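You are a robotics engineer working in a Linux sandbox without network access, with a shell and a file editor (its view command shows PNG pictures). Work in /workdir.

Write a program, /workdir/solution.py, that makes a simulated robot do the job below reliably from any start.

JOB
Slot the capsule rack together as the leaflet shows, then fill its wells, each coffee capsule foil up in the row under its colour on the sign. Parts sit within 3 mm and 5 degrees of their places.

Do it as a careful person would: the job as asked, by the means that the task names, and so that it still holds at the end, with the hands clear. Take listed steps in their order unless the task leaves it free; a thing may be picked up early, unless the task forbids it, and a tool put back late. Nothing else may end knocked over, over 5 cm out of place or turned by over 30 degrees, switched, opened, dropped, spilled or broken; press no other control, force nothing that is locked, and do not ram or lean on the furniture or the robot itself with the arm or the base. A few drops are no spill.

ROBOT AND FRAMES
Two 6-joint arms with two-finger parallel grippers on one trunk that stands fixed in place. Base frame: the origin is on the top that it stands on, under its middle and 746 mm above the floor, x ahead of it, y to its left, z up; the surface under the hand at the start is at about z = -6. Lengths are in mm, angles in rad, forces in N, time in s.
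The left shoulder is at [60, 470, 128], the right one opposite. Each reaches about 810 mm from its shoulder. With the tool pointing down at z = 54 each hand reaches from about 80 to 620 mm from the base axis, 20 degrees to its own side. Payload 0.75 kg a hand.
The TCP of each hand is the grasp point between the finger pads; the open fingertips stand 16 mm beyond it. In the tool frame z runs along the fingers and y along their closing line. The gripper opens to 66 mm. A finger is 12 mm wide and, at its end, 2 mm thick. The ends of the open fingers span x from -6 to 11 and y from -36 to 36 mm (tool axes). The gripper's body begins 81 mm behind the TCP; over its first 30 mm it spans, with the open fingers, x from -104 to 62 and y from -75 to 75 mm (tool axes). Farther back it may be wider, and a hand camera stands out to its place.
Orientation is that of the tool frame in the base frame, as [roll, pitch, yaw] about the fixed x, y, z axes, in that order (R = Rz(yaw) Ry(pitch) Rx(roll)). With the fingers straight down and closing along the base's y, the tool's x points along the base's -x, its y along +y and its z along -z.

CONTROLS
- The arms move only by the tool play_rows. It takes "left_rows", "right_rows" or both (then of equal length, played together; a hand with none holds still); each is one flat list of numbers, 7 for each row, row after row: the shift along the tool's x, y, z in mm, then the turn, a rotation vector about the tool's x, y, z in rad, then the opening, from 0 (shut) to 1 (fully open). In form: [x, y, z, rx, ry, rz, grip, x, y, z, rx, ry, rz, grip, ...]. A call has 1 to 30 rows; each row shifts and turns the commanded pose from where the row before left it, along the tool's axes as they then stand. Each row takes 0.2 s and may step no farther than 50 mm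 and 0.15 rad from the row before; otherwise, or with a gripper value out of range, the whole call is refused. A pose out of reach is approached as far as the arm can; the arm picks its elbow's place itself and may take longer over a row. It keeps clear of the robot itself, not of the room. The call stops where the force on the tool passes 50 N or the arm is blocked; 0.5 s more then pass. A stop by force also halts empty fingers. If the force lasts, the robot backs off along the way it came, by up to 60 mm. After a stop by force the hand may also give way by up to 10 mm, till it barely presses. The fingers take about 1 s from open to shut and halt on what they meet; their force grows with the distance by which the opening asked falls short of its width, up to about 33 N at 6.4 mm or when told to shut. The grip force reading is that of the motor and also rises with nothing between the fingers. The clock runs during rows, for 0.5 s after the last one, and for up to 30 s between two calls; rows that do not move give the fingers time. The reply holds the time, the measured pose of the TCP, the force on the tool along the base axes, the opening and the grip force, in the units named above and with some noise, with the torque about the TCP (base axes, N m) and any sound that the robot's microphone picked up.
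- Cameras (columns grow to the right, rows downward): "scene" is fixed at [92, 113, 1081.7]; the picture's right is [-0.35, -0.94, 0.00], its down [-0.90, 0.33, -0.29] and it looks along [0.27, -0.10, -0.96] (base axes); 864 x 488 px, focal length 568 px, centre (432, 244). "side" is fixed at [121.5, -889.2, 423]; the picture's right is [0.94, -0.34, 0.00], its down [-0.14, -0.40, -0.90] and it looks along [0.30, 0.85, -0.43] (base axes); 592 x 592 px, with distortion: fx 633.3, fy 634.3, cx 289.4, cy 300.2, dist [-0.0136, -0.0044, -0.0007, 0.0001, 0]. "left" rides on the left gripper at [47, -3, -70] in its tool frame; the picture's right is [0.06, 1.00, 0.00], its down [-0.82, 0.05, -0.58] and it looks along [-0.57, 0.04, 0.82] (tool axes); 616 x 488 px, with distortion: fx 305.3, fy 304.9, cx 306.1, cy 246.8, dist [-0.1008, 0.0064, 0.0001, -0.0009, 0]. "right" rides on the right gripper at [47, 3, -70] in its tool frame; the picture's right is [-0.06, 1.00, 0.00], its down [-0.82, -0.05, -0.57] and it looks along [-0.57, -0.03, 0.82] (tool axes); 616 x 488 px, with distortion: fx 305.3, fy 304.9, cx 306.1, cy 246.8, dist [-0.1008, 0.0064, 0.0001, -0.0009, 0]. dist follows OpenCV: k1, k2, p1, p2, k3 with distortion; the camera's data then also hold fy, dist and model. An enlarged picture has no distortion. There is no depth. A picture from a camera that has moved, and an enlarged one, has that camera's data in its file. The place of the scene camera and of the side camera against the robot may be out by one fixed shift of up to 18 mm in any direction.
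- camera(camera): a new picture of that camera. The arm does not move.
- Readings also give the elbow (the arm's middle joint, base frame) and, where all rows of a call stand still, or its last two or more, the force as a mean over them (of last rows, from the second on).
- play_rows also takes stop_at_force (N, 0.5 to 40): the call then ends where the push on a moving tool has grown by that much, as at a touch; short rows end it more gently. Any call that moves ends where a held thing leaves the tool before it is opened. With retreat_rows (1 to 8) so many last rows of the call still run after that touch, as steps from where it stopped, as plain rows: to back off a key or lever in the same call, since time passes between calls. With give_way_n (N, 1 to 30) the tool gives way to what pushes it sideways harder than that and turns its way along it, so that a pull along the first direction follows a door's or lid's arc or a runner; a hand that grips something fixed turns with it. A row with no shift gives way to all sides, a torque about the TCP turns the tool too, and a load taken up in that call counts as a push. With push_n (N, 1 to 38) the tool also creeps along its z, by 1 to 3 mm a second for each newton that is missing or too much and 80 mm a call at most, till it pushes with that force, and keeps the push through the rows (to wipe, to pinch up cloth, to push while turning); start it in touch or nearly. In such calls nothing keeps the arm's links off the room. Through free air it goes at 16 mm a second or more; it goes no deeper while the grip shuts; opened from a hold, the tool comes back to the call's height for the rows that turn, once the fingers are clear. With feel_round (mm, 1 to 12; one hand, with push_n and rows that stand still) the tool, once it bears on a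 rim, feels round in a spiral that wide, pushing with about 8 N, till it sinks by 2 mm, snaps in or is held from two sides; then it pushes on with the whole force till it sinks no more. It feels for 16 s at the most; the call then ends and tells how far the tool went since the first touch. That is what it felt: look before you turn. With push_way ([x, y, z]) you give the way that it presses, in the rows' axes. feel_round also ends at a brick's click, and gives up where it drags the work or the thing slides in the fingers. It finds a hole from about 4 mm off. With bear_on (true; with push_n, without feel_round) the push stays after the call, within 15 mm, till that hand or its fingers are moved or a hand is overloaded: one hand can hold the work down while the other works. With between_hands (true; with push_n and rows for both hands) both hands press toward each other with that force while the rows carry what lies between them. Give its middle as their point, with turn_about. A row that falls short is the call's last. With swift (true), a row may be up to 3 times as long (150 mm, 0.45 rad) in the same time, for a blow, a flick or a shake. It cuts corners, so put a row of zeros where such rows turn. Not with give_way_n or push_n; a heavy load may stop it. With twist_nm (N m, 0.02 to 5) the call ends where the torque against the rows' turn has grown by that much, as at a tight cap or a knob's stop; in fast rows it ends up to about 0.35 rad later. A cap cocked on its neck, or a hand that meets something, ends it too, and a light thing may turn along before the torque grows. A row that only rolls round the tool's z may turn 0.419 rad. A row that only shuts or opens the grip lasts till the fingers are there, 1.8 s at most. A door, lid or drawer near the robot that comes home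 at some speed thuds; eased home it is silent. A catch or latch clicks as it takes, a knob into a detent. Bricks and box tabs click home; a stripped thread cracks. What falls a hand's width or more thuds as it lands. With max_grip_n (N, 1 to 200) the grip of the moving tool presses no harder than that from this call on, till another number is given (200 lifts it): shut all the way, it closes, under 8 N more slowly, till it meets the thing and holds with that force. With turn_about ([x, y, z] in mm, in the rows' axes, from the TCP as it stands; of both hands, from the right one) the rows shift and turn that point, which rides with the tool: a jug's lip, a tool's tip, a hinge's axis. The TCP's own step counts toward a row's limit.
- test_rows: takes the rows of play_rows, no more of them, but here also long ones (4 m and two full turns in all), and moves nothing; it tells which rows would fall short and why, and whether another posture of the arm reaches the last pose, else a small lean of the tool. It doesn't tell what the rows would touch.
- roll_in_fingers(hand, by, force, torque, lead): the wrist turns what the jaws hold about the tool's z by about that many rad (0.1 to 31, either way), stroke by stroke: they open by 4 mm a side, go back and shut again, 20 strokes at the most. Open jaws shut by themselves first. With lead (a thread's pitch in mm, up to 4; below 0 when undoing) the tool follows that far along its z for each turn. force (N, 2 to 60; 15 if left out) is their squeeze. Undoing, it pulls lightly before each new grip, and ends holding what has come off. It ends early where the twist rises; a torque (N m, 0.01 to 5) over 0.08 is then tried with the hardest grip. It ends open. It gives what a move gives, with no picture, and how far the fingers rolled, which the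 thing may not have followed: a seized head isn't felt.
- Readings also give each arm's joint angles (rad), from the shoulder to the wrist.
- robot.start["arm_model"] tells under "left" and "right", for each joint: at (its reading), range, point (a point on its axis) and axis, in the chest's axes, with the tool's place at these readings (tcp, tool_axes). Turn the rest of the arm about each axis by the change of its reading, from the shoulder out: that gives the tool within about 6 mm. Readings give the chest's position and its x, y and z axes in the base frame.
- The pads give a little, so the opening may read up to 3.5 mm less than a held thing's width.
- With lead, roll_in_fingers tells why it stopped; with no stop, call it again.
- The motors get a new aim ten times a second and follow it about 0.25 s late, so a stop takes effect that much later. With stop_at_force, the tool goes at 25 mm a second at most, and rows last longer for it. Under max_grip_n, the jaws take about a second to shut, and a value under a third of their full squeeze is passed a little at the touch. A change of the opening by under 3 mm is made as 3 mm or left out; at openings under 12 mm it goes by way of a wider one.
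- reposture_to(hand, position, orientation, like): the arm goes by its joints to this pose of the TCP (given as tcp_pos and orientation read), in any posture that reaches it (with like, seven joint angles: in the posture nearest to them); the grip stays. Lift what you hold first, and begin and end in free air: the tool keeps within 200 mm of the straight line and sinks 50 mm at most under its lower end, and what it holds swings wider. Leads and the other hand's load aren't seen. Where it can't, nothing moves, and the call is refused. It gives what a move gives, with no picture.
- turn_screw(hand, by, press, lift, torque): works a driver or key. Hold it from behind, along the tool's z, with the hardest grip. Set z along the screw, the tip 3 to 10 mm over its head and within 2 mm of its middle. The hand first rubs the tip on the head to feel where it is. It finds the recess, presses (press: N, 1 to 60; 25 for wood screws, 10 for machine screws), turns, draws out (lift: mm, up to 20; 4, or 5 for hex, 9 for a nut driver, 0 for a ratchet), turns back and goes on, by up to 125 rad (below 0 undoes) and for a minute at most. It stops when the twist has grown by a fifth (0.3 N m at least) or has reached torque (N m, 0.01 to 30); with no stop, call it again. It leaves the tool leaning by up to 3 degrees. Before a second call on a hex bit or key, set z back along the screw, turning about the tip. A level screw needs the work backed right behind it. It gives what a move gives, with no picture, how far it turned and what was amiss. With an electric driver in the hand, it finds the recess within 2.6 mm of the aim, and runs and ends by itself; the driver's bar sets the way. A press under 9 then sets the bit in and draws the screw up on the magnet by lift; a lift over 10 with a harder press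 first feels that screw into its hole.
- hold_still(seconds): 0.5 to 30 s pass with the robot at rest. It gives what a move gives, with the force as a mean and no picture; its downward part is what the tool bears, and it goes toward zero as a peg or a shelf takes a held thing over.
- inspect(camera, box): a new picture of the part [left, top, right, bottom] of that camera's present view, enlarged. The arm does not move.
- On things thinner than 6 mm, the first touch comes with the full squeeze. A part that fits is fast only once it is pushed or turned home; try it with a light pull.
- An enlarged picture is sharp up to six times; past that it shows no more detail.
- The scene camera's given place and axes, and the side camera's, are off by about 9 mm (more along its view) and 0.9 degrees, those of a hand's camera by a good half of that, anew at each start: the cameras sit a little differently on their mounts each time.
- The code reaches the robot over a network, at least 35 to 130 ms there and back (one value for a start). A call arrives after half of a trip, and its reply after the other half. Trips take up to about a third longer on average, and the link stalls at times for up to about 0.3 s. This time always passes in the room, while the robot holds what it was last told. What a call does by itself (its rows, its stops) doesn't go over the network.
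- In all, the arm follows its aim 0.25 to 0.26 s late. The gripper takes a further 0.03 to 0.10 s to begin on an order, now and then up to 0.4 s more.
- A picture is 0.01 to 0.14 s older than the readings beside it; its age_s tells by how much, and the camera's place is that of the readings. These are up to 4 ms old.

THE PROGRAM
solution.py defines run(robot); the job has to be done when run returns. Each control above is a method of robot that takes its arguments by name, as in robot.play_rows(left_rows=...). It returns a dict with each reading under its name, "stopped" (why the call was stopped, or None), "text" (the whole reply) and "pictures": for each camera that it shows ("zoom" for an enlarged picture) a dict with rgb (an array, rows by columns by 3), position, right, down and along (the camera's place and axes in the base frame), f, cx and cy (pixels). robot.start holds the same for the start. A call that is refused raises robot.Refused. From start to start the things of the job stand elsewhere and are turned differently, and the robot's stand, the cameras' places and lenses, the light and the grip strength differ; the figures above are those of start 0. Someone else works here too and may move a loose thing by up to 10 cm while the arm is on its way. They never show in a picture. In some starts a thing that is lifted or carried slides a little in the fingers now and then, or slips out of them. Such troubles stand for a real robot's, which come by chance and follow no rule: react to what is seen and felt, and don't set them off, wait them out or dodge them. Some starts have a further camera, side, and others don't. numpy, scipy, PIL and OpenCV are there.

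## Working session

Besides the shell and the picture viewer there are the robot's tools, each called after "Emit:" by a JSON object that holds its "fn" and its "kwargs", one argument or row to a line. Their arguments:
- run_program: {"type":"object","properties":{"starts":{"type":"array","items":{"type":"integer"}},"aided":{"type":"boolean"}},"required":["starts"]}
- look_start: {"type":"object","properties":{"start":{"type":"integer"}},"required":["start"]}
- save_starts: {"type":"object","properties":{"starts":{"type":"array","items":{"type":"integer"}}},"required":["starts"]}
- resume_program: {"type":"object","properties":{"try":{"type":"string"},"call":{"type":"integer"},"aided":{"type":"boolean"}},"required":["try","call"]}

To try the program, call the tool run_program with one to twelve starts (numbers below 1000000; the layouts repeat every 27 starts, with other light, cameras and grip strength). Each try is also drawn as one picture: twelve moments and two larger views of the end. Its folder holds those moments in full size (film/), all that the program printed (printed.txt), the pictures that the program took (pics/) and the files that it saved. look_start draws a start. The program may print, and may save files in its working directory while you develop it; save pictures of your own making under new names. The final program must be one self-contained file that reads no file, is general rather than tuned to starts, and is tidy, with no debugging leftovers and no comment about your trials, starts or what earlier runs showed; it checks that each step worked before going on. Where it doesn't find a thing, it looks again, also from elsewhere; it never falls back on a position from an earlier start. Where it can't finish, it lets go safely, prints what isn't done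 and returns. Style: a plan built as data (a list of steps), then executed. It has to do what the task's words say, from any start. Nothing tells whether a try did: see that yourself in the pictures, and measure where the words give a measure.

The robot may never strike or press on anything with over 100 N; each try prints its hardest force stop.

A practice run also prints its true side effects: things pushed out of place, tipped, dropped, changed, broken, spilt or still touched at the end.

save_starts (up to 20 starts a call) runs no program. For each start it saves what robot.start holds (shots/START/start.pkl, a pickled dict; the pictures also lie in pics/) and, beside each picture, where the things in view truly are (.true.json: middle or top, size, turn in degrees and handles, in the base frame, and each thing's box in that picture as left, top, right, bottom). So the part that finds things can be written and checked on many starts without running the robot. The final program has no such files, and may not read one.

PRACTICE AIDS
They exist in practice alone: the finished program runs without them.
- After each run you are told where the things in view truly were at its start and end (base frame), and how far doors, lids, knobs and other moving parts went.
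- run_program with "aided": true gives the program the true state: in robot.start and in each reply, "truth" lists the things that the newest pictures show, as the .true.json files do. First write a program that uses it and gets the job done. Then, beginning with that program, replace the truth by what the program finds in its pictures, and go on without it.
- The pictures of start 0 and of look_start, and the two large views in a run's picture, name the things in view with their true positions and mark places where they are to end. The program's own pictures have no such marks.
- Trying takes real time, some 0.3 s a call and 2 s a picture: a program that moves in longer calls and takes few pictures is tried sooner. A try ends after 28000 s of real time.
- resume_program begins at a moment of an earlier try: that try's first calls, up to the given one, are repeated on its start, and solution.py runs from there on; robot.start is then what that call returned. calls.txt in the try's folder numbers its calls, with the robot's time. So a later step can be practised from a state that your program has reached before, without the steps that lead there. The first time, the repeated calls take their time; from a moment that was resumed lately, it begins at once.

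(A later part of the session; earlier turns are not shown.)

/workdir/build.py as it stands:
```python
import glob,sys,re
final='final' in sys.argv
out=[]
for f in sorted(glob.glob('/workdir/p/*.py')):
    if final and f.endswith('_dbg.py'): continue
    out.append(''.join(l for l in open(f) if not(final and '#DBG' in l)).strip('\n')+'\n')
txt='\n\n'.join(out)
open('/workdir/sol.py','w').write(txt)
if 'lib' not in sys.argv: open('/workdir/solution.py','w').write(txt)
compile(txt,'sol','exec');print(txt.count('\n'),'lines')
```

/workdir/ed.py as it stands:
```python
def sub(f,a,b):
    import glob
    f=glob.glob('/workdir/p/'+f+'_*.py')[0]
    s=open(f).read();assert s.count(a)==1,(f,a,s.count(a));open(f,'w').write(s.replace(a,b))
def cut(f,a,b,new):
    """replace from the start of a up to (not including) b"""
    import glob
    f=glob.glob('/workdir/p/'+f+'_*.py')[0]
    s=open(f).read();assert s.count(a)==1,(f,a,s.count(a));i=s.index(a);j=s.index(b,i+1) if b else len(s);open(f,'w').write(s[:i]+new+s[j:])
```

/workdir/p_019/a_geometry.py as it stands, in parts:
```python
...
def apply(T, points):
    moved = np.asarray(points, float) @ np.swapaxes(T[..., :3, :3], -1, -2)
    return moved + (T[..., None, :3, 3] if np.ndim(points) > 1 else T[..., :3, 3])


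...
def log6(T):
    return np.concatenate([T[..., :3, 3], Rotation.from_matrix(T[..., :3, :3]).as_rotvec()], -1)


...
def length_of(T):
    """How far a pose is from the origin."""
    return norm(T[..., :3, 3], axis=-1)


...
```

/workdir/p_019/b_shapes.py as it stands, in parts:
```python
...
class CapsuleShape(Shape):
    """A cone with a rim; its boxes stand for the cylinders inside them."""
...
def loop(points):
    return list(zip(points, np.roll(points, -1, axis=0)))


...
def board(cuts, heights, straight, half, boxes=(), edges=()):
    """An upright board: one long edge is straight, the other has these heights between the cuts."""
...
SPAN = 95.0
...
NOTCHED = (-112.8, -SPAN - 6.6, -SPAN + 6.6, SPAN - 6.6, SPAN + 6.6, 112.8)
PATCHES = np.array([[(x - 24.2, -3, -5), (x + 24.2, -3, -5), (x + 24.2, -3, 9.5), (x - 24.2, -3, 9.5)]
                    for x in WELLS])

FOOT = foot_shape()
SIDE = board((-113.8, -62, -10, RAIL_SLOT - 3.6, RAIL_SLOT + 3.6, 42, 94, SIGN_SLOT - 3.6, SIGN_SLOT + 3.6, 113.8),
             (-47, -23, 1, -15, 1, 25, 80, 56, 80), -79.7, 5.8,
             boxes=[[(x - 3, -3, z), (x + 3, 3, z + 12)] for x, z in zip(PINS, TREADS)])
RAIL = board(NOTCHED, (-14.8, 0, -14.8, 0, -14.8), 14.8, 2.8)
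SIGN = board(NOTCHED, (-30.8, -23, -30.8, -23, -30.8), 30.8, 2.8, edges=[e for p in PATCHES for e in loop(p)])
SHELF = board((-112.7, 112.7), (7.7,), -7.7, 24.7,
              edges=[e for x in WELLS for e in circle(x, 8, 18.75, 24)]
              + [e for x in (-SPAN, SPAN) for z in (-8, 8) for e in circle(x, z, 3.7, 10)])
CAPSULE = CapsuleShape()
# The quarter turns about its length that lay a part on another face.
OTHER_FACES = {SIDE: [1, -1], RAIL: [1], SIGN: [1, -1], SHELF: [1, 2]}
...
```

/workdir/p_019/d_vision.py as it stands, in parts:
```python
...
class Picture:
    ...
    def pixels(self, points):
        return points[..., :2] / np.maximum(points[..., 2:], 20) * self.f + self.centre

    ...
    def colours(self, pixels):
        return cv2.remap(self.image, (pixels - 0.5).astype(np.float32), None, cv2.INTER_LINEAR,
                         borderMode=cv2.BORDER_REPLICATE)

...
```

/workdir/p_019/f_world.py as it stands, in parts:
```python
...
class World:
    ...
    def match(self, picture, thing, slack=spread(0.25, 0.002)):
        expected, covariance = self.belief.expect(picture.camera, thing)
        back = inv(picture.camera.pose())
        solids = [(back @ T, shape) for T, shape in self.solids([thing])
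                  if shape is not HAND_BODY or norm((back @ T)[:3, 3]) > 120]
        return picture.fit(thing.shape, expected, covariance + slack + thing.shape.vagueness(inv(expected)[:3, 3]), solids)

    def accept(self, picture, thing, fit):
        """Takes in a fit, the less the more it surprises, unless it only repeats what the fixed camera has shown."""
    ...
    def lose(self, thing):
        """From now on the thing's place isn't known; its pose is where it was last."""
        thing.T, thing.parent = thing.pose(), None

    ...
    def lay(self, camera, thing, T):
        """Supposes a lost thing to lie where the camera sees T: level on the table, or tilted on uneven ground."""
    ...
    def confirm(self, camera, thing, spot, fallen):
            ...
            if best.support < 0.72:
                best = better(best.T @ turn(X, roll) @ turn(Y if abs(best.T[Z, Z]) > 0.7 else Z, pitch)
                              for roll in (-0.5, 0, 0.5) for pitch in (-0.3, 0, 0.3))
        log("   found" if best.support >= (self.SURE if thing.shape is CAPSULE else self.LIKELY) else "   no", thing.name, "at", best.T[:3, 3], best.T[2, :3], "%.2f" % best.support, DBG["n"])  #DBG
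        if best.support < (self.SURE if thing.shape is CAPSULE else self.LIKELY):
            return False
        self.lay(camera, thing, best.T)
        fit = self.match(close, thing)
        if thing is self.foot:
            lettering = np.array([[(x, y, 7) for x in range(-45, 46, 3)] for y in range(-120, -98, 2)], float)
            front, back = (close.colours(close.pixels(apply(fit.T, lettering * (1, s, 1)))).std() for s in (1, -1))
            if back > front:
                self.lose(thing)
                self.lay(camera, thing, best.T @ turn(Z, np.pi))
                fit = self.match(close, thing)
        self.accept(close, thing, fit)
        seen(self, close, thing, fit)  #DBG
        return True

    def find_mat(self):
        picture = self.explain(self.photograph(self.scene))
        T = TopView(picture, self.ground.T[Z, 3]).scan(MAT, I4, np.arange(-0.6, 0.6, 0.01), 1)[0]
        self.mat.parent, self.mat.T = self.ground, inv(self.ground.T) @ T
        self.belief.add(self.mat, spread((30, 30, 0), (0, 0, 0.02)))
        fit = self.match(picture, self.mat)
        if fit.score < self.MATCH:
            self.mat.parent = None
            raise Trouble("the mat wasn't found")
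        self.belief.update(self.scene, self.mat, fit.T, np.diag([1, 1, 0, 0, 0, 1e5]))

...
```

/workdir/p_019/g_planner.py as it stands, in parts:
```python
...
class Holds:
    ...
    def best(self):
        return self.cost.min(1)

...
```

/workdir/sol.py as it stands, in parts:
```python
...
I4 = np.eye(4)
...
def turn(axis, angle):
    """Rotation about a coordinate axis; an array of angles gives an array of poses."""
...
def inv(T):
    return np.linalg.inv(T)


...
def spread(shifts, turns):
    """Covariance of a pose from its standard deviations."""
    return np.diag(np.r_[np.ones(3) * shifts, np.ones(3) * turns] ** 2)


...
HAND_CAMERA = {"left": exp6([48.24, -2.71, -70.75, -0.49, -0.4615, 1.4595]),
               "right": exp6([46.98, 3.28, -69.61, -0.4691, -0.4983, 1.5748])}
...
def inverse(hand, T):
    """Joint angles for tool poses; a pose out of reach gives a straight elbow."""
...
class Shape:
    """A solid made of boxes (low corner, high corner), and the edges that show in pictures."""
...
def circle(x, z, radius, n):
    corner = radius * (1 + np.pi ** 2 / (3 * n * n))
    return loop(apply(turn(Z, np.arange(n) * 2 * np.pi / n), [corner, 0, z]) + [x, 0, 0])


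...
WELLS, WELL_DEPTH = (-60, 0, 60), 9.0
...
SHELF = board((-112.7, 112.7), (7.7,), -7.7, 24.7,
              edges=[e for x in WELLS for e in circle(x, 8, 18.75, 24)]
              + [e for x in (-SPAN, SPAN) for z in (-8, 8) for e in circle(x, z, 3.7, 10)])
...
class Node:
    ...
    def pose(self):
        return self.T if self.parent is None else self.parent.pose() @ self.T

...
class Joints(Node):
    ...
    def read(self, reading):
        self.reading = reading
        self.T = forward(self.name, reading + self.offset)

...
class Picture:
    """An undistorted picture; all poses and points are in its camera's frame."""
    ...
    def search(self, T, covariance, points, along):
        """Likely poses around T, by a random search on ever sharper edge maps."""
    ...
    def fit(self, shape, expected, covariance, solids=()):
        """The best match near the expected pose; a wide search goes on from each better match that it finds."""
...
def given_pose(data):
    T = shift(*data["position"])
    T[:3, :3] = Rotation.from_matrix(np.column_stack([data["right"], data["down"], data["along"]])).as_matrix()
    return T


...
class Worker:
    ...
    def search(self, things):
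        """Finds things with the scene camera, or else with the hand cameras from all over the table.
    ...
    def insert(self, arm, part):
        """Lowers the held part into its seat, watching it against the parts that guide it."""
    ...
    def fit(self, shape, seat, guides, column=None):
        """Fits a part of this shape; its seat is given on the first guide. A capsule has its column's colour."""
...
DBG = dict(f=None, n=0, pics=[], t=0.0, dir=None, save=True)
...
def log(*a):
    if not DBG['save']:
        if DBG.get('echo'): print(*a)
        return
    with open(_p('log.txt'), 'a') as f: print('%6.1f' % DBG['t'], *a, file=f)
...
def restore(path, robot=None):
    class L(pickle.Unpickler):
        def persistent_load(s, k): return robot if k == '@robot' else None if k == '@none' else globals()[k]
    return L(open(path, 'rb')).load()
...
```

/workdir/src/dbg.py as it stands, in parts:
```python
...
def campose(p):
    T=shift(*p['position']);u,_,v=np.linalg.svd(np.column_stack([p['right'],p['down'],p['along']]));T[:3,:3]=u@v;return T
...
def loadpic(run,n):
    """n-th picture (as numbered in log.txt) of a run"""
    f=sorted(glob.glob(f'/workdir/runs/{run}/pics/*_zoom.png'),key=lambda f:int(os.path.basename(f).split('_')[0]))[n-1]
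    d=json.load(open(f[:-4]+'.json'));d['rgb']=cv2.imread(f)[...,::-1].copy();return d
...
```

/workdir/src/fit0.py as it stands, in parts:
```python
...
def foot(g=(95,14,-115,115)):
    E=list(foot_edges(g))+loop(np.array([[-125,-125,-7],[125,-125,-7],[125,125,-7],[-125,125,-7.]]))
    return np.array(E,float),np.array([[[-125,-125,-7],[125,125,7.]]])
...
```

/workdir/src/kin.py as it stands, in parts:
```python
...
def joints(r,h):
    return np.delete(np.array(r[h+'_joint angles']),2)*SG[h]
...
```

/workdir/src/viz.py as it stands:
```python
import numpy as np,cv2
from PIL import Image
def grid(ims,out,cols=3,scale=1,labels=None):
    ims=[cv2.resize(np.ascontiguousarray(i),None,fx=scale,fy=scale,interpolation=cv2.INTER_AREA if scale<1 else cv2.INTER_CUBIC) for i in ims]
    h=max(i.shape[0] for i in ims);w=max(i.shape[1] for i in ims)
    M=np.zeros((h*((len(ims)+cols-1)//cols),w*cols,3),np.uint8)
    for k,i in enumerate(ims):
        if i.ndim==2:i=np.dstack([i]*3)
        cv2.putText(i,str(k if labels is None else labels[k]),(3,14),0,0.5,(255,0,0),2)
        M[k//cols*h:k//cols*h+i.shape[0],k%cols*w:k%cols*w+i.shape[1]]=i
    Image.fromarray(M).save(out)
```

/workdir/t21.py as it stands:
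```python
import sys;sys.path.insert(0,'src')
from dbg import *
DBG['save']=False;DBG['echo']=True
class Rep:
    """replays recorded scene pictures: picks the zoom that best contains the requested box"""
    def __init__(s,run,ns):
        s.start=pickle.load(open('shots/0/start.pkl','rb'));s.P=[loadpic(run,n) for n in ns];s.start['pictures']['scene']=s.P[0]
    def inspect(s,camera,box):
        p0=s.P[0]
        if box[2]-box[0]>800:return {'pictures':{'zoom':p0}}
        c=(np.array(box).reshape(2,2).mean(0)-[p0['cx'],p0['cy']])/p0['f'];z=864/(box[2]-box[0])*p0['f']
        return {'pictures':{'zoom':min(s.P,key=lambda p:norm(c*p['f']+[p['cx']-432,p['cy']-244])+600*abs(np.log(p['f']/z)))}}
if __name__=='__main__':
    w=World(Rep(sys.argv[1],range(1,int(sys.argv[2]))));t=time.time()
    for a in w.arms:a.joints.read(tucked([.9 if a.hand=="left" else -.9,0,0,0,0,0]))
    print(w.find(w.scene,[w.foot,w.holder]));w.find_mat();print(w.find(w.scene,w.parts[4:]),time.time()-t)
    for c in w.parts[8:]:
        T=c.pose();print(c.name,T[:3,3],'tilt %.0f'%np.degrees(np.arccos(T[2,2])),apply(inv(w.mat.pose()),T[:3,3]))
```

View /tmp/a.png

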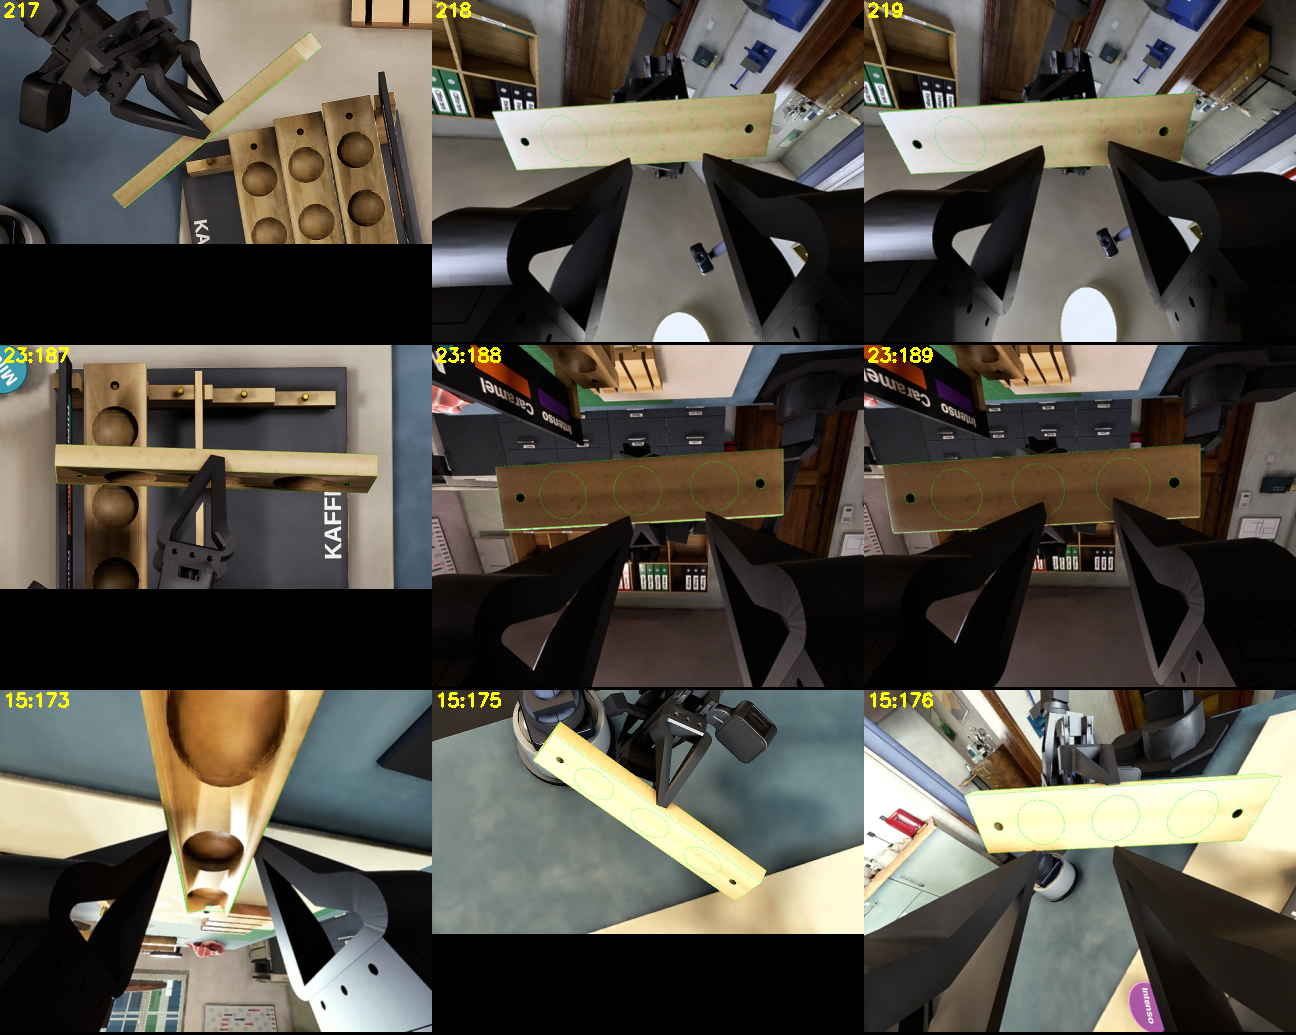

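```bash
cd /workdir; for s in 14 15 23; do echo == $s; grep "found shelf\| no shelf\|CHAOS" runs/020_start$s/log.txt | cut -c1-120; done; cat p/d_vision.py
```

```text
== 14
  14.8    found shelf 1 at [ 316.1 -274.2    9. ] [0. 0. 1.] 0.80 6
  14.8    found shelf 2 at [335.1 335.6   8.5] [0. 0. 1.] 0.76 7
  14.8    found shelf 3 at [ 239.9 -282.6    8.5] [0. 0. 1.] 0.84 8
 130.6    found shelf 4 at [190.6 562.3  10.4] [0. 0. 1.] 0.67 40
 514.2 CHAOS [ 252.2 -244.    76.1]
 526.1    found shelf 3 at [ 255.2 -271.1   19.4] [-0. -0. -1.] 0.92 179
 526.1    found shelf 3 at [ 254.5 -271.1   13.5] [0. 0. 1.] 0.90 184
 526.1    found shelf 4 at [227.  384.1  10.2] [0. 0. 1.] 0.80 185
 537.8    found shelf 3 at [ 254.5 -270.6   13.5] [-0. -0.  1.] 0.72 186
 544.7    found shelf 4 at [227.3 381.8  10.5] [ 0.  0. -1.] 0.88 188
== 15
  14.5    found shelf 1 at [ 353.4 -236.8    8.3] [0. 0. 1.] 0.80 6
  14.5    found shelf 2 at [ 272.4 -244.5    8.1] [0. 0. 1.] 0.77 7
  14.5    found shelf 3 at [348.9 375.6   8.1] [0. 0. 1.] 0.80 8
  14.5    found shelf 4 at [180.9 324.6   4.8] [0. 0. 1.] 0.83 9
 456.2 CHAOS [184.7 258.5 117. ]
 468.6    found shelf 4 at [212.1 272.1   5.2] [0. 0. 1.] 0.69 161
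 468.6    found shelf 4 at [212.3 272.2   4.8] [0. 0. 1.] 0.70 166
 482.2    found shelf 4 at [210.8 268.9   3.8] [-0.1 -0.  -1. ] 0.84 167
== 23
  14.1    found shelf 1 at [204.1 304.1   2.7] [0. 0. 1.] 0.60 6
  14.1    found shelf 2 at [ 233.9 -263.     2.6] [0. 0. 1.] 0.71 7
  14.1    found shelf 3 at [ 340.5 -252.4    5.8] [0. 0. 1.] 0.90 8
  14.1    found shelf 4 at [373.3 351.7   5.4] [0. 0. 1.] 0.89 9
 419.9 CHAOS [161.9 293.9  95.8]
 432.2    found shelf 1 at [192.5 296.2   9.3] [-0. -0. -1.] 0.82 173
 432.2    found shelf 1 at [192.7 296.1   9.3] [ 0.  0. -1.] 0.83 178
 442.1    found shelf 1 at [190.9 293.2   7. ] [-0.1 -0.  -1. ] 0.86 179
# ------------------------------------------------------------------------------------ vision

HUES = {"purple": 293, "orange": 31, "teal": 168}


def tint(image, colour, within=38):
    """The saturation of the pixels that have this hue, and zero for the others."""
    hue, saturation, value = cv2.split(cv2.cvtColor(image / 255, cv2.COLOR_RGB2HSV))
    return saturation * (abs((hue - HUES[colour] + 180) % 360 - 180) < within) * (value > 0.1)


def edge_maps(image):
    """How much each pixel looks like an edge, for eight directions of the edge's normal."""
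    gx, gy = cv2.Sobel(image, -1, 1, 0, scale=1 / 8), cv2.Sobel(image, -1, 0, 1, scale=1 / 8)
    total = np.ones((1, 3), np.float32)
    a, b = cv2.transform(gx * gx - gy * gy, total), cv2.transform(2 * gx * gy, total)
    power = cv2.magnitude(a, b) + 1e-6
    slope = np.sqrt(power)
    strength = 255 * power / (cv2.dilate(power, np.ones((5, 5))) + 36) * slope / (slope + 8)
    a, b, maps = a / power, b / power, []
    for angle in np.arange(8) * np.pi / 4:
        match = np.maximum(cv2.addWeighted(a, np.cos(angle), b, np.sin(angle), 0), 0)
        maps.append((strength * match * match * match).astype(np.uint8))
    return maps


def widened(maps, size):
    maps = np.stack([cv2.blur(cv2.dilate(m, np.ones((size, size))), (size, size)) for m in maps])
    maps[:, [0, -1]] = maps[:, :, [0, -1]] = 0
    return maps


def direction_index(normals):
    return np.round(np.arctan2(normals[:, 1], normals[:, 0]) * 8 / np.pi).astype(int) % 8


def balance(normals):
    """Weights that give the few edges across a long part as much say as the many along it."""
    weights = (normals @ np.linalg.inv(normals.T @ normals / len(normals) + 0.1 * np.eye(2)) * normals).sum(1)
    return weights / weights.sum()


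def sample_edges(edges, counts):
    """Points spread over the edges, with the direction and the number of the edge of each."""
    counts = np.diff(np.round(np.cumsum(counts)), prepend=0).astype(int)
    which = np.repeat(np.arange(len(edges)), counts)
    share = (np.arange(len(which)) - (np.cumsum(counts) - counts)[which] + 0.5) / counts[which]
    along = edges[which, 1] - edges[which, 0]
    return edges[which, 0] + along * share[:, None], unit(along), which


def in_sight(eye, points, solids):
    """Which points no solid, given with its pose, hides from the eye."""
    clear = np.ones(len(points), bool)
    for T, shape in solids:
        back = inv(T)
        clear &= ~shape.hides(apply(back, eye), apply(back, points), 0.4)
    return clear


def first_hits(eye, points, solids):
    """Where the rays from the eye to these points end: at the first solid, or else at the points."""
    rays, reach = points - eye + 1e-9, np.ones(len(points))
    for T, shape in solids:
        enter, leave = shape.crossing(apply(inv(T), eye), rays @ T[:3, :3], 0)
        reach = np.minimum(reach, np.where(enter < leave, enter, 1).min(1))
    return eye + rays * reach[:, None]


class Fit:
    """A shape's pose in a camera's frame, and how well it is held. `support` is the share that matches of the
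    `points` on its visible edges; `score` is that share among the `count` of them that aren't in the dark."""

    def __init__(self, T, information=np.zeros((6, 6)), pull=np.zeros(6), support=0.0, points=0, lit=1.0):
        self.T, self.information, self.pull, self.surprise = T, information, pull, 0.0
        self.support, self.points, self.score, self.count = support, points, support / lit, int(lit * points)

    @property
    def evidence(self):
        """About the logarithm of its likelihood; many points tell little more than a hundred."""
        return 36 * self.count / (self.count + 120) * (self.score - 0.45) - min(self.surprise, 80) / 4


class Picture:
    """An undistorted picture; all poses and points are in its camera's frame."""
    FEWEST_POINTS = 14

    def __init__(self, camera, data):
        self.camera, self.f = camera, data["f"]
        self.centre = np.array([data["cx"], data["cy"]])
        self.image = cv2.GaussianBlur(np.asarray(data["rgb"], np.float32), (0, 0), 0.7)
        self.size = np.array(self.image.shape[1::-1])
        self.maps, self.new = {}, None

    def pixels(self, points):
        return points[..., :2] / np.maximum(points[..., 2:], 20) * self.f + self.centre

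    def frames(self, points):
        u = self.pixels(points)
        return (points[..., Z] > 25) & ((u > 4) & (u < self.size - 4)).all(-1)

    def colours(self, pixels):
        return cv2.remap(self.image, (pixels - 0.5).astype(np.float32), None, cv2.INTER_LINEAR,
                         borderMode=cv2.BORDER_REPLICATE)

    def flavour(self, points):
        """The name of the colour at these points, or None if it is none of the three."""
        colours = self.colours(self.pixels(points)[None])
        return next((colour for colour in HUES if np.median(tint(colours, colour, 49)) > 0.2), None)

    def edge_map(self, size):
        if not self.maps:
            self.maps[0] = edge_maps(cv2.GaussianBlur(self.image, (0, 0), 0.8))
        if size not in self.maps:
            self.maps[size] = widened(self.maps[0], size)
        return self.maps[size]

    def visible(self, shape, T, solids, step):
        """Points on the shape's edges that the picture shows, about so many pixels apart."""
        eye = inv(T)[:3, 3]
        edges = shape.edges_from(eye)
        ends = self.pixels(apply(T, edges))
        lengths = np.minimum(norm(ends[:, 1] - ends[:, 0], axis=1), 1200)
        points, along, which = sample_edges(edges, lengths / np.clip(lengths.sum() / 60, 1.5, step))
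        keep = self.frames(apply(T, points))
        keep[keep] = ~shape.hides(eye, points[keep], -0.08)
        if keep.any():
            keep[keep] = in_sight(np.zeros(3), apply(T, points[keep]), solids)
        return points[keep], along[keep], which[keep]

    def explain(self, solids, earlier=None):
        """Notes what isn't new: the edges of these known solids, and all that looks as in an earlier picture."""
        self.new = np.ones(self.image.shape[:2], np.uint8)
        if earlier is not None:
            ratio = np.log((self.image + 20) / (earlier + 20))
            self.new = cv2.dilate(np.uint8(norm(ratio - np.median(ratio, (0, 1)), axis=2) > 0.2), np.ones((5, 5)))
        for T, shape in solids:
            points = self.visible(shape, T, [other for other in solids if other[0] is not T], 2)[0]
            for pixel in self.pixels(apply(T, points)).astype(int).tolist():
                cv2.circle(self.new, pixel, 2, 0, cv2.FILLED)

    def is_new(self, points):
        u, v = np.moveaxis(self.pixels(points).astype(int).clip(0, self.size - 1), -1, 0)
        return self.new[v, u]

    def linearise(self, T, points, along):
        """Pixels and normals of edge points, and how the pixels move with the pose."""
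        seen = apply(T, points)
        A = (T[:2, :3] - seen[:, :2, None] / seen[:, 2:, None] * T[2, :3]) * self.f / seen[:, 2:, None]
        normals = unit(np.einsum("nij,nj->ni", A, along))[:, ::-1] * [-1, 1]
        return self.pixels(seen), normals, np.concatenate([A, np.cross(points[:, None], A)], 2)

    def search(self, T, covariance, points, along):
        """Likely poses around T, by a random search on ever sharper edge maps."""
        random = np.random.default_rng(0)
        some = random.permutation(len(points))[:160]
        points = points[some]
        _, normals, J = self.linearise(T, points, along[some])
        root = np.linalg.cholesky(covariance)
        across = np.einsum("ni,nij->nj", normals, J) @ root
        metric = across.T @ across / len(points)
        doubt = np.sqrt(np.trace(metric))
        if doubt < 1.2:
            return [T]
        count, blur = int(np.clip(100 * doubt, 400, 2000)), max(doubt / 4, 1.5)
        draws = np.vstack([np.zeros(6), 1.2 * random.normal(size=(count, 6))])
        index, weights = direction_index(normals), balance(normals).astype(np.float32) / 255
        homogeneous = np.c_[points, np.ones(len(points))].T.astype(np.float32)
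        lens = np.array([[self.f, 0, self.centre[0], 0], [0, self.f, self.centre[1], 0], [0, 0, 1, 0]]) @ T
        while True:
            seen = ((lens @ exp6(draws @ root.T)).astype(np.float32).reshape(-1, 4) @ homogeneous)
            u, v = ((seen[k::3] / np.maximum(seen[2::3], 20)).astype(int).clip(0, self.size[k] - 1) for k in (0, 1))
            scores = self.edge_map(2 * int(blur) + 1)[index, v, u] @ weights - 0.002 * (draws ** 2).sum(1)
            rest, best = draws[np.argsort(-scores)[:400]], []
            while len(rest) and len(best) < 20:
                best.append(rest[0])
                rest = rest[((rest - rest[0]) @ metric * (rest - rest[0])).sum(1) > 0.75 * blur ** 2]
            best = np.array(best)
            if blur <= 1.5:
                return list(T @ exp6(best[:2 if doubt < 4 else 6] @ root.T))
            scatter = np.linalg.cholesky(np.linalg.inv(metric / (0.45 * blur) ** 2 + 2 * np.eye(6)))
            parents = best[(random.random(count) ** 2 * len(best)).astype(int)]
            draws = np.vstack([best, parents + random.normal(size=(count, 6)) @ scatter.T])
            blur = max(0.6 * blur, 1.5)

    def nearest_edges(self, pixels, normals, reach):
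        """For each point: how far along its normal the picture has an edge, how clear that is, and how well lit."""
        steps = np.arange(-int(2 * reach) - 4, int(2 * reach) + 5)
        line = pixels[:, None] + normals[:, None] * steps[:, None]
        profile = sum(self.colours(line + side * normals[:, None, ::-1] * [-1, 1]) for side in (-1.5, 0, 1.5)) / 3
        slope = norm(profile[:, 2:] - profile[:, :-2], axis=2) / 2
        a, b, c = slope[:, :-2], slope[:, 1:-1], slope[:, 2:]
        where = steps[2:-2] + np.clip(0.5 * (a - c) / np.minimum(a + c - 2 * b, -1e-6), -1, 1)
        clarity = ((b >= a) & (b > c)) * b * b / (b * b + 25)
        best = np.arange(len(b)), np.argmax(clarity * b ** 0.25 * np.exp(-0.5 * (where / reach) ** 2), 1)
        return where[best], clarity[best], 1 - 200 / (profile.max((1, 2)) ** 2 + 220)

    def refine(self, shape, T, expected, covariance, solids):
        """Pulls the shape's edges onto those in the picture."""
        prior = np.linalg.inv(covariance)
        for reaches in ((2.5, 2, 1.5), (1, 0.7, 0.7)):
            points, along, which = self.visible(shape, T, solids, 6)
            if len(points) < self.FEWEST_POINTS:
                return Fit(T)
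            variance = None
            for reach in reaches:
                pixels, normals, J = self.linearise(T, points, along)
                J = np.einsum("ni,nij->nj", normals, J)
                if variance is None:
                    variance = edge_variance(pixels, normals, which, norm(J[:, :3], axis=1))
                gaps, clarity, lit = self.nearest_edges(pixels, normals, reach)
                step, strayed = np.zeros(6), log6(inv(expected) @ T)
                for _ in range(3):
                    weighted = J.T * (clarity / variance / (1 + ((gaps - J @ step) / reach) ** 2) ** 2)
                    step = np.linalg.solve(weighted @ J + prior, weighted @ gaps - prior @ strayed)
                T, gaps = T @ exp6(step), gaps - J @ step
        matched, weights = clarity * np.exp(-0.5 * (gaps / 0.8) ** 2), balance(normals)
        return Fit(T, weighted @ J, weighted @ gaps, weights @ matched, len(points), weights @ np.maximum(lit, matched))

    def fit(self, shape, expected, covariance, solids=()):
        """The best match near the expected pose; a wide search goes on from each better match that it finds."""
        def merit(fit):
            strayed = log6(inv(expected) @ fit.T)
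            return fit.support - min(strayed @ np.linalg.solve(covariance, strayed), 15) / 100

        best = Fit(expected)
        for share in (1, 0.4, 0.4):
            points, along, _ = self.visible(shape, best.T, solids, 8)
            starts = self.search(best.T, share * covariance, points, along) if len(points) >= self.FEWEST_POINTS else []
            fits = [best] + [self.refine(shape, T, expected, covariance, solids) for T in starts]
            best = max(fits, key=merit)
            if len(starts) < 3 or best.support < fits[0].support + 0.02:
                break
        return best


def edge_variance(pixels, normals, which, scale):
    """The points of one edge share its error, and edges that nearly coincide can't be told apart."""
    i, j = cKDTree(pixels).query_pairs(5, output_type="ndarray").T
    twin = ((abs(which[i] - which[j]) > 1) & (abs((normals[i] * normals[j]).sum(1)) > 0.97)
            & (abs(((pixels[i] - pixels[j]) * normals[i]).sum(1)) < 3))
    shared = 0.12 ** 2 + (0.1 * scale) ** 2
    shared[np.r_[i[twin], j[twin]]] += 0.6 ** 2
    return 0.3 ** 2 + np.bincount(which)[which] * shared


class TopView:
    """A picture redrawn as a map of the table, for finding things anywhere on it that aren't known yet."""
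    CELL = 2.5
    XS, YS = np.arange(-100, 800, CELL), np.arange(-700, 700, CELL)

    def __init__(self, picture, height):
        camera = picture.camera.pose()
        self.eye, self.height = camera[:3, 3], height
        ground = np.stack(np.broadcast_arrays(self.XS, self.YS[:, None], height), -1)
        seen = apply(inv(camera), ground)
        self.image, self.shown = picture.colours(picture.pixels(seen)), picture.frames(seen)
        self.maps = widened(edge_maps(self.image) * picture.is_new(seen), 3) * self.shown

    @staticmethod
    def peaks(scores, count, apart):
        for _ in range(count):
            i, j = np.unravel_index(scores.argmax(), scores.shape)
            if scores[i, j] > 0:
                yield i, j
            scores[max(i - apart, 0):i + apart + 1, max(j - apart, 0):j + apart + 1] = 0

    def blobs(self, colour):
        """Places of spots of this colour that are as large as a capsule, the clearest first."""
        weight = tint(self.image, colour) ** 2 * self.shown
        scores = cv2.GaussianBlur(weight, (0, 0), 5) - 1.5 * cv2.GaussianBlur(weight, (0, 0), 12) - 0.015
        spots = [np.array([self.XS[j], self.YS[i], self.height]) for i, j in self.peaks(scores, 20, 10)]
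        return [shift(*p + (self.eye - p) * 14 / (self.eye - p)[Z]) for p in spots]

    def scan(self, shape, rest, yaws, count):
        """The likeliest poses of a shape that lies on the table in the pose `rest`, at any yaw."""
        lengths = norm(shape.edges[:, 1] - shape.edges[:, 0], axis=1)
        points, along, _ = sample_edges(shape.edges, lengths / 3)
        top = ~shape.hides(apply(inv(rest), [0, 0, 1e6]), points + rest[2, :3], 0.3) & (abs(along @ rest[2, :3]) < 0.5)
        some = np.flatnonzero(top)[::1 + top.sum() // 90]
        xs, ys = self.XS[40:-40:2], self.YS[30:-30:2]
        best, best_yaw = np.zeros((2, len(ys), len(xs)))
        for yaw in yaws:
            T = turn(Z, yaw) @ rest
            total = np.zeros(best.shape, np.uint16)
            for p, k in zip(apply(T, points[some]), direction_index(along[some] @ T[:3, :3].T)):
                scale = (self.eye[Z] - self.height) / (self.eye[Z] - self.height - p[Z])
                columns, rows = (np.round((e + (grid + a - e) * scale - cells[0]) / self.CELL).astype(int)
                                 for e, grid, a, cells in zip(self.eye, (xs, ys), p, (self.XS, self.YS)))
                total += self.maps[(k + 4) % 8].take(rows, 0, mode="clip").take(columns, 1, mode="clip")
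            best_yaw[total > best] = yaw
            best = np.maximum(best, total)
        return [shift(xs[j], ys[i], self.height) @ turn(Z, best_yaw[i, j]) @ rest for i, j in self.peaks(best, count, 4)]
```

```bash
cd /workdir && sed -n 1,13p src/dbg.py; sed -n 40,51p src/dbg.py; cat t41.py; ls runs/020_start14 runs/020_start14/s
```

```text
import sys;sys.path[:0]=['/workdir','/workdir/src']
import os;os.environ['OPENBLAS_NUM_THREADS']='1'
import pickle,time
from sol import *
from viz import grid
np.set_printoptions(precision=2,suppress=True,linewidth=170)
U=np.array([1,1,1,1e3,1e3,1e3])
def campose(p):
    T=shift(*p['position']);u,_,v=np.linalg.svd(np.column_stack([p['right'],p['down'],p['along']]));T[:3,:3]=u@v;return T
def paint(img,pic,shape,T,solids=(),col=(0,255,0),k=1):
    P,_,_=pic.visible(shape,T,solids,3/k)
    for u in (pic.pixels(apply(T,P))*k).astype(int): img[u[1],u[0]]=col
    return img
def loadpic(run,n):
    """n-th picture (as numbered in log.txt) of a run"""
    f=sorted(glob.glob(f'/workdir/runs/{run}/pics/*_zoom.png'),key=lambda f:int(os.path.basename(f).split('_')[0]))[n-1]
    d=json.load(open(f[:-4]+'.json'));d['rgb']=cv2.imread(f)[...,::-1].copy();return d
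def sheet(run,ns,cols=3,w=432,out='/tmp/a.png'):
    ims=[]
    for n in ns:
        r,k=(run,n) if isinstance(n,int) else n
        im=cv2.imread(f'/workdir/runs/{r}/o/{k:03d}.jpg');im=cv2.resize(im,(w,int(w*im.shape[0]/im.shape[1])),interpolation=cv2.INTER_AREA)
        c=np.zeros((int(w*.8),w,3),np.uint8);c[:im.shape[0]]=im[:c.shape[0]];cv2.putText(c,str(k) if r==run else f'{r[9:]}:{k}',(3,16),0,.6,(0,255,255),2);ims.append(c)
    while len(ims)%cols: ims.append(ims[0]*0)
    cv2.imwrite(out,np.vstack([np.hstack(ims[i:i+cols]) for i in range(0,len(ims),cols)]))
from t21 import *
import sol
DBG['echo']=False
for r in sys.argv[1:]:
  for f in sorted(glob.glob(f'runs/{r}/layout.pkl')):
    run=f.split('/')[1];L=pickle.load(open(f,'rb'))
    n=max(int(l.split('#')[1].split()[0]) for l in open(f'runs/{run}/log.txt').read().split('calibration')[0].split('\n') if '#' in l)
    w=World(Rep(run,range(1,n+1)));t=time.time();N=[]
    sol.log=lambda *a:N.append(a) if a[0] in("   no","   found") else None
    for a in w.arms:a.joints.read(tucked([.9 if a.hand=="left" else -.9,0,0,0,0,0]))
    m=w.find(w.scene,[w.foot,w.holder]);w.find_mat();m+=w.find(w.scene,w.parts[4:])
    A=L['foot']@inv(w.foot.pose())
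    e=[min((norm((A@p.pose()-T)[:3,3]),norm((A@p.pose()-T)[:3,2])) for k,T in L.items() if k[:5]==p.name[:5]) for p in w.things]
    print(run,'%.0fs'%(time.time()-t),'missing',[x.name for x in m],'no',sum(a[0]=='   no' for a in N),'min',min(a[5] for a in N if a[0]!='   no'),'err',np.max(e,0),flush=True)
runs/020_start14:
calls.txt
film
film.png
layout.pkl
log.txt
o
pics
printed.txt
s
solution.py
trace.pkl

runs/020_start14/s:
0_0.pkl
10_0.pkl
10_1.pkl
10_1r.pkl
11_0.pkl
11_1.pkl
11_1r.pkl
11_2.pkl
11_2r.pkl
11_3.pkl
11_3r.pkl
1_0.pkl
2_0.pkl
3_0.pkl
4_0.pkl
5_0.pkl
6_0.pkl
7_0.pkl
8_0.pkl
9_0.pkl
```

```bash
cd /workdir && cat > t50.py <<'E'
import sys;sys.path.insert(0,'src')
from dbg import *
import sol,re
DBG['save']=False
RIMS=Shape(SHELF.boxes,[e for x in WELLS for e in circle(x,8,18.75,24)])
def both(pic,T,cov):
    f=max((pic.fit(SHELF,T@F,cov) for F in (I4,turn(X,np.pi))),key=lambda f:f.support)
    T=f.T if inv(f.T)[2,3]>0 else f.T@turn(X,np.pi)
    a=pic.fit(SHELF,T,spread(1,.01));b=pic.fit(SHELF,T@turn(X,np.pi),spread(1,.01))
    r=pic.fit(RIMS,T,spread(.4,.003))
    return 'up %.2f/%d flip %.2f/%d rims %.2f/%d'%(a.support,a.points,b.support,b.points,r.support,r.points)
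for f in sorted(glob.glob('runs/020*/log.txt')+glob.glob('runs/019*/log.txt')+glob.glob('runs/018*/log.txt')):
    run=f.split('/')[1];L=pickle.load(open(f'runs/{run}/layout.pkl','rb'));out=[]
    for l in open(f):
        m=re.search(r'found (shelf \d) at \[(.*?)\].* (\d+)$',l)
        if not m or float(l.split()[0])>20:continue
        d=loadpic(run,int(m[3]));pic=Picture(None,d)
        T=L[m[1]].copy();T[:3,3]=np.array(m[2].split(),float)
        out.append(both(pic,inv(campose(d))@T,spread((8,8,8),(.02,.02,.03))).split()[-1][:4])
    print(run,out)
for run,snap,ns,name in (('020_start14','11_0',[185,188],'shelf 4'),('020_start15','9_1',[161,166,167],'shelf 4'),('020_start23','9_1',[173,178,179],'shelf 1')):
    w=restore(f'runs/{run}/s/{snap}.pkl')[0].world;p=next(p for p in w.parts if p.name==name)
    for n in ns:
        d=loadpic(run,n);pic=Picture(None,d)
        if d['position'][2]>900:C=w.scene.pose()
        else:
            a=w.arms[0];a.joints.read(inverse(a.hand,given_pose(d)@inv(HAND_CAMERA[a.hand])));C=a.camera.pose()
        print(run,n,both(pic,inv(C)@p.pose(),spread(3,.03)))
for run,snap,ns,name in (('020_start14','11_1r',[218,219],'shelf 4'),('020_start15','9_2r',[175,176,177],'shelf 4'),('020_start23','9_2r',[188,189],'shelf 1')):
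    w=restore(f'runs/{run}/s/{snap}.pkl')[0].world;p=next(p for p in w.parts if p.name==name);T=p.pose()
    for n in ns:
        d=loadpic(run,n);pic=Picture(None,d)
        if d['position'][2]>900:C=w.scene.pose()
        else:
            a=w.arms[1];a.joints.read(inverse(a.hand,given_pose(d)@inv(HAND_CAMERA[a.hand])));C=a.camera.pose()
        print('under',run,n,both(pic,inv(C)@T,spread(3,.03)))
E
python t50.py; ./sh 020_start14 179 188 020_start15:167 020_start23:173 020_start23:179 020_start15:161
```

```text
018_start1 ['0.70', '0.75', '0.69', '0.67']
018_start107 ['0.68', '0.73', '0.66', '0.58']
018_start2 ['0.91', '0.76', '0.72', '0.68']
018_start3 ['0.95', '0.78', '0.73', '0.70']
018_start5 ['0.71', '0.71', '0.71', '0.62']
018_start9 ['0.83', '0.71', '0.89', '0.75']
019_start1 ['0.70', '0.75', '0.69', '0.68']
019_start2 ['0.91', '0.76', '0.73', '0.68']
019_start3 ['0.97', '0.79', '0.73', '0.70']
019_start5 ['0.71', '0.71', '0.71', '0.62']
020_start14 ['0.90', '0.74', '0.84']
020_start15 ['0.75', '0.73', '0.74', '0.67']
020_start18 ['0.88', '0.81', '0.63', '0.63']
020_start23 ['0.76', '0.83', '0.84', '0.82']
020_start7 ['0.72', '0.79', '0.73', '0.73']
020_start8 ['0.72', '0.72', '0.67', '0.65']
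020_start14 185 up 0.78/315 flip 0.84/224 rims 0.72/91
020_start14 188 up 0.77/353 flip 0.82/245 rims 0.73/107
020_start15 161 up 0.68/312 flip 0.75/221 rims 0.60/90
020_start15 166 up 0.68/312 flip 0.74/221 rims 0.61/90
020_start15 167 up 0.71/311 flip 0.80/234 rims 0.58/90
020_start23 173 up 0.76/484 flip 0.80/343 rims 0.73/139
020_start23 178 up 0.75/484 flip 0.80/343 rims 0.73/139
020_start23 179 up 0.67/315 flip 0.85/225 rims 0.77/91
under 020_start14 218 up 0.51/275 flip 0.84/173 rims 0.05/102
under 020_start14 219 up 0.50/375 flip 0.78/264 rims 0.06/111
under 020_start15 175 up 0.54/421 flip 0.76/314 rims 0.00/0
under 020_start15 176 up 0.51/367 flip 0.82/258 rims 0.01/105
under 020_start15 177 up 0.45/425 flip 0.77/292 rims 0.04/132
under 020_start23 188 up 0.46/354 flip 0.75/247 rims 0.04/108
under 020_start23 189 up 0.41/317 flip 0.71/199 rims 0.03/119
```

View /tmp/a.png

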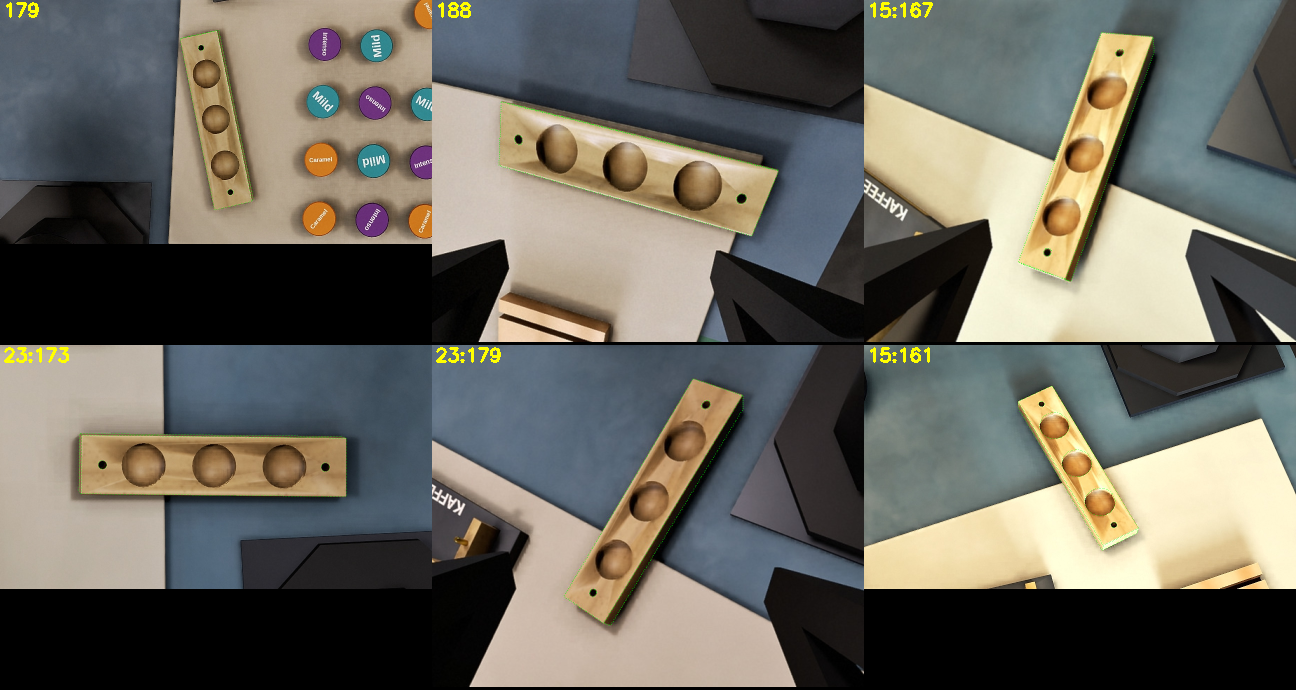

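```bash
cd /workdir && cat > e1.py <<'E'
from ed import *
sub('b','''SIGN = board(NOTCHED, (-30.8, -23, -30.8, -23, -30.8), 30.8, 2.8, edges=[e for p in PATCHES for e in loop(p)])
SHELF = board((-112.7, 112.7), (7.7,), -7.7, 24.7,
              edges=[e for x in WELLS for e in circle(x, 8, 18.75, 24)]
              + [e for x in (-SPAN, SPAN) for z in (-8, 8) for e in circle(x, z, 3.7, 10)])
CAPSULE = CapsuleShape()
''','''SIGN = board(NOTCHED, (-30.8, -23, -30.8, -23, -30.8), 30.8, 2.8, edges=PATCH_EDGES)
SHELF = board((-112.7, 112.7), (7.7,), -7.7, 24.7,
              edges=WELL_EDGES + [e for x in (-SPAN, SPAN) for z in (-8, 8) for e in circle(x, z, 3.7, 10)])
CAPSULE = CapsuleShape()
# What only one face of a part shows, and the half turn that brings the blank face there.
MARKS = {SIGN: (Shape(SIGN.boxes, PATCH_EDGES), turn(Z, np.pi)), SHELF: (Shape(SHELF.boxes, WELL_EDGES), turn(X, np.pi))}
''')
sub('b','''                    for x in WELLS])

FOOT''','''                    for x in WELLS])
PATCH_EDGES = [edge for patch in PATCHES for edge in loop(patch)]
WELL_EDGES = [edge for x in WELLS for edge in circle(x, 8, 18.75, 24)]

FOOT''')
cut('f','''        if thing is self.foot:
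            lettering''','''        self.accept(close, thing, fit)''','''        if (flip := self.half_turn(close, thing.shape, fit.T)) is not None:
            log("   flipped")  #DBG
            self.lose(thing)
            self.lay(camera, thing, best.T @ flip)
            fit = self.match(close, thing)
''')
sub('f','''    def find_mat(self):''','''    @staticmethod
    def half_turn(picture, shape, T):
        """The half turn, if any, by which the lettering, the wells or the patches lie otherwise than at T."""
        if shape is FOOT:
            lettering = np.array([[(x, y, 7) for x in range(-45, 46, 3)] for y in range(-120, -98, 2)], float)
            front, back = (picture.colours(picture.pixels(apply(T, lettering * (1, s, 1)))).std() for s in (1, -1))
            return turn(Z, np.pi) if back > front else None
        if shape in MARKS:
            marks, flip = MARKS[shape]
            fits = (picture.fit(marks, pose, spread(0.4, 0.003)) for pose in (T, T @ flip))
            front, back = (fit.count * (fit.score - 0.25) for fit in fits)
            return flip if back > front else None
        return None

    def find_mat(self):''')
E
python e1.py; python build.py lib
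cat > t51.py <<'E'
import sys;sys.path.insert(0,'src')
from dbg import *
DBG['save']=False
for run in ('020_start18','020_start7','020_start8'):
    f=max(glob.glob(f'runs/{run}/s/*.pkl'),key=lambda f:[int(x.strip('r')) if x[0].isdigit() else 0 for x in os.path.basename(f)[:-4].split('_')])
    wk=restore(f)[0];w=wk.world;p=wk.current
    print(f,p.name,p.pose()[:3,3],p.pose()[:3,2],'in foot',(inv(w.foot.pose())@p.pose())[:3,3],'foot',log6(w.foot.pose()))
    print(sorted((round(float(length_of(t.pose()-p.pose()))),t.name) for t in w.things)[:5])
E
python t51.py; for s in 18 7 8; do grep "found\| no \|TROUBLE\|CHAOS" runs/020_start$s/log.txt | tail -9| cut -c1-110; done
```

```text
2314 lines
runs/020_start18/s/14_3.pkl orange capsule 3 [510.09  -6.43  17.31] [0.03 0.01 1.  ] in foot [ 73.9  160.27   7.79] foot [359.37  85.41   9.68  -0.     0.    -1.69]
[(0, 'orange capsule 3'), (133, 'teal capsule 3'), (156, 'shelf 3'), (174, 'sign'), (175, 'side 2')]
runs/020_start7/s/16_3r.pkl purple capsule 3 [ 439.01 -254.13   21.27] [ 0.89 -0.39  0.22] in foot [292.52 124.79  11.6 ] foot [336.41  46.91  10.26  -0.     0.    -1.65]
[(0, 'purple capsule 3'), (49, 'teal capsule 2'), (57, 'teal capsule 1'), (66, 'purple capsule 2'), (96, 'teal capsule 4')]
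runs/020_start8/s/19_3.pkl purple capsule 1 [ 553.23 -249.24   13.71] [ 0.31 -0.02 -0.95] in foot [343.92 222.14   3.97] foot [345.8  103.75  10.08  -0.     0.    -1.61]
[(0, 'purple capsule 1'), (91, 'orange capsule 2'), (92, 'teal capsule 2'), (122, 'teal capsule 3'), (142, 'purple capsule 3')]
 669.7 TROUBLE no way was found to bring the orange capsule 3 to its place
 669.7    found orange capsule 3 at [509.1  -6.8  19.5] [-0.   0.4  0.9] 0.92 256
 669.7    found orange capsule 3 at [509.1  -6.8  19.5] [-0.   0.4  0.9] 0.91 261
 715.4    found orange capsule 3 at [508.8  -9.3  19.5] [-0.   0.4  0.9] 0.84 262
 726.3 TROUBLE no way was found to bring the orange capsule 3 to its place
 726.3    found orange capsule 3 at [511.2  -5.6  14. ] [0. 0. 1.] 0.92 265
 726.3    found orange capsule 3 at [509.1  -6.8  19.5] [0.  0.4 0.9] 0.93 270
 771.4    found orange capsule 3 at [507.3  -9.   19.5] [-0.   0.4  0.9] 0.78 271
 783.0 TROUBLE no way was found to bring the orange capsule 3 to its place
 837.4 TROUBLE no way was found to bring the purple capsule 3 to its place
 837.4    found purple capsule 3 at [ 438.9 -254.6   21.6] [0.  1.  0.2] 0.88 288
 837.4    found purple capsule 3 at [ 438.9 -254.5   21.6] [-0.   1.   0.2] 0.88 293
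 874.1    found purple capsule 3 at [ 439.5 -254.7   21.6] [-0.   1.   0.2] 0.77 294
 883.8 TROUBLE no way was found to bring the purple capsule 3 to its place
 883.8    found purple capsule 3 at [ 439.  -254.1   21.6] [-0.   1.   0.2] 0.87 297
 883.8    found purple capsule 3 at [ 439.7 -253.1   26.7] [-0.   1.  -0.2] 0.87 302
 919.9    found purple capsule 3 at [ 438.7 -254.    22. ] [-0.   1.   0.2] 0.85 303
 930.9 TROUBLE no way was found to bring the purple capsule 3 to its place
1013.6 TROUBLE no way was found to bring the purple capsule 1 to its place
1013.6    no purple capsule 1 at [459.3  31.4 196.6] [0. 0. 1.] 0.00 354
1013.6    no purple capsule 1 at [459.3  31.4 196.6] [0. 0. 1.] 0.00 359
1033.6    found purple capsule 1 at [ 551.7 -250.5   14.9] [ 0.   0.4 -0.9] 0.81 361
1044.4 TROUBLE no way was found to bring the purple capsule 1 to its place
1044.4    no purple capsule 1 at [459.3  31.4 196.6] [0. 0. 1.] 0.00 363
1044.4    no purple capsule 1 at [459.3  29.2 196.6] [0. 0. 1.] 0.00 368
1064.6    found purple capsule 1 at [ 552.6 -250.    14.9] [-0.   0.4 -0.9] 0.80 370
1075.3 TROUBLE no way was found to bring the purple capsule 1 to its place
```

```bash
cd /workdir && ./sh 020_start18 270 271 020_start7:297 020_start7:294 020_start8:361 020_start8:354; grep -n "CHAOS" runs/020_start8/log.txt runs/020_start7/log.txt
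```

```text
runs/020_start8/log.txt:334: 386.4 CHAOS [338.6 380.3 101.5]
runs/020_start8/log.txt:710: 731.7 CHAOS [483.5 -86.6 122.3]
runs/020_start8/log.txt:912: 973.0 CHAOS [ 499.6 -241.7  114.6]
runs/020_start7/log.txt:473: 504.7 CHAOS [ 286.6 -220.2   78.2]
runs/020_start7/log.txt:757: 793.9 CHAOS [ 414.2 -221.3   82.3]
```

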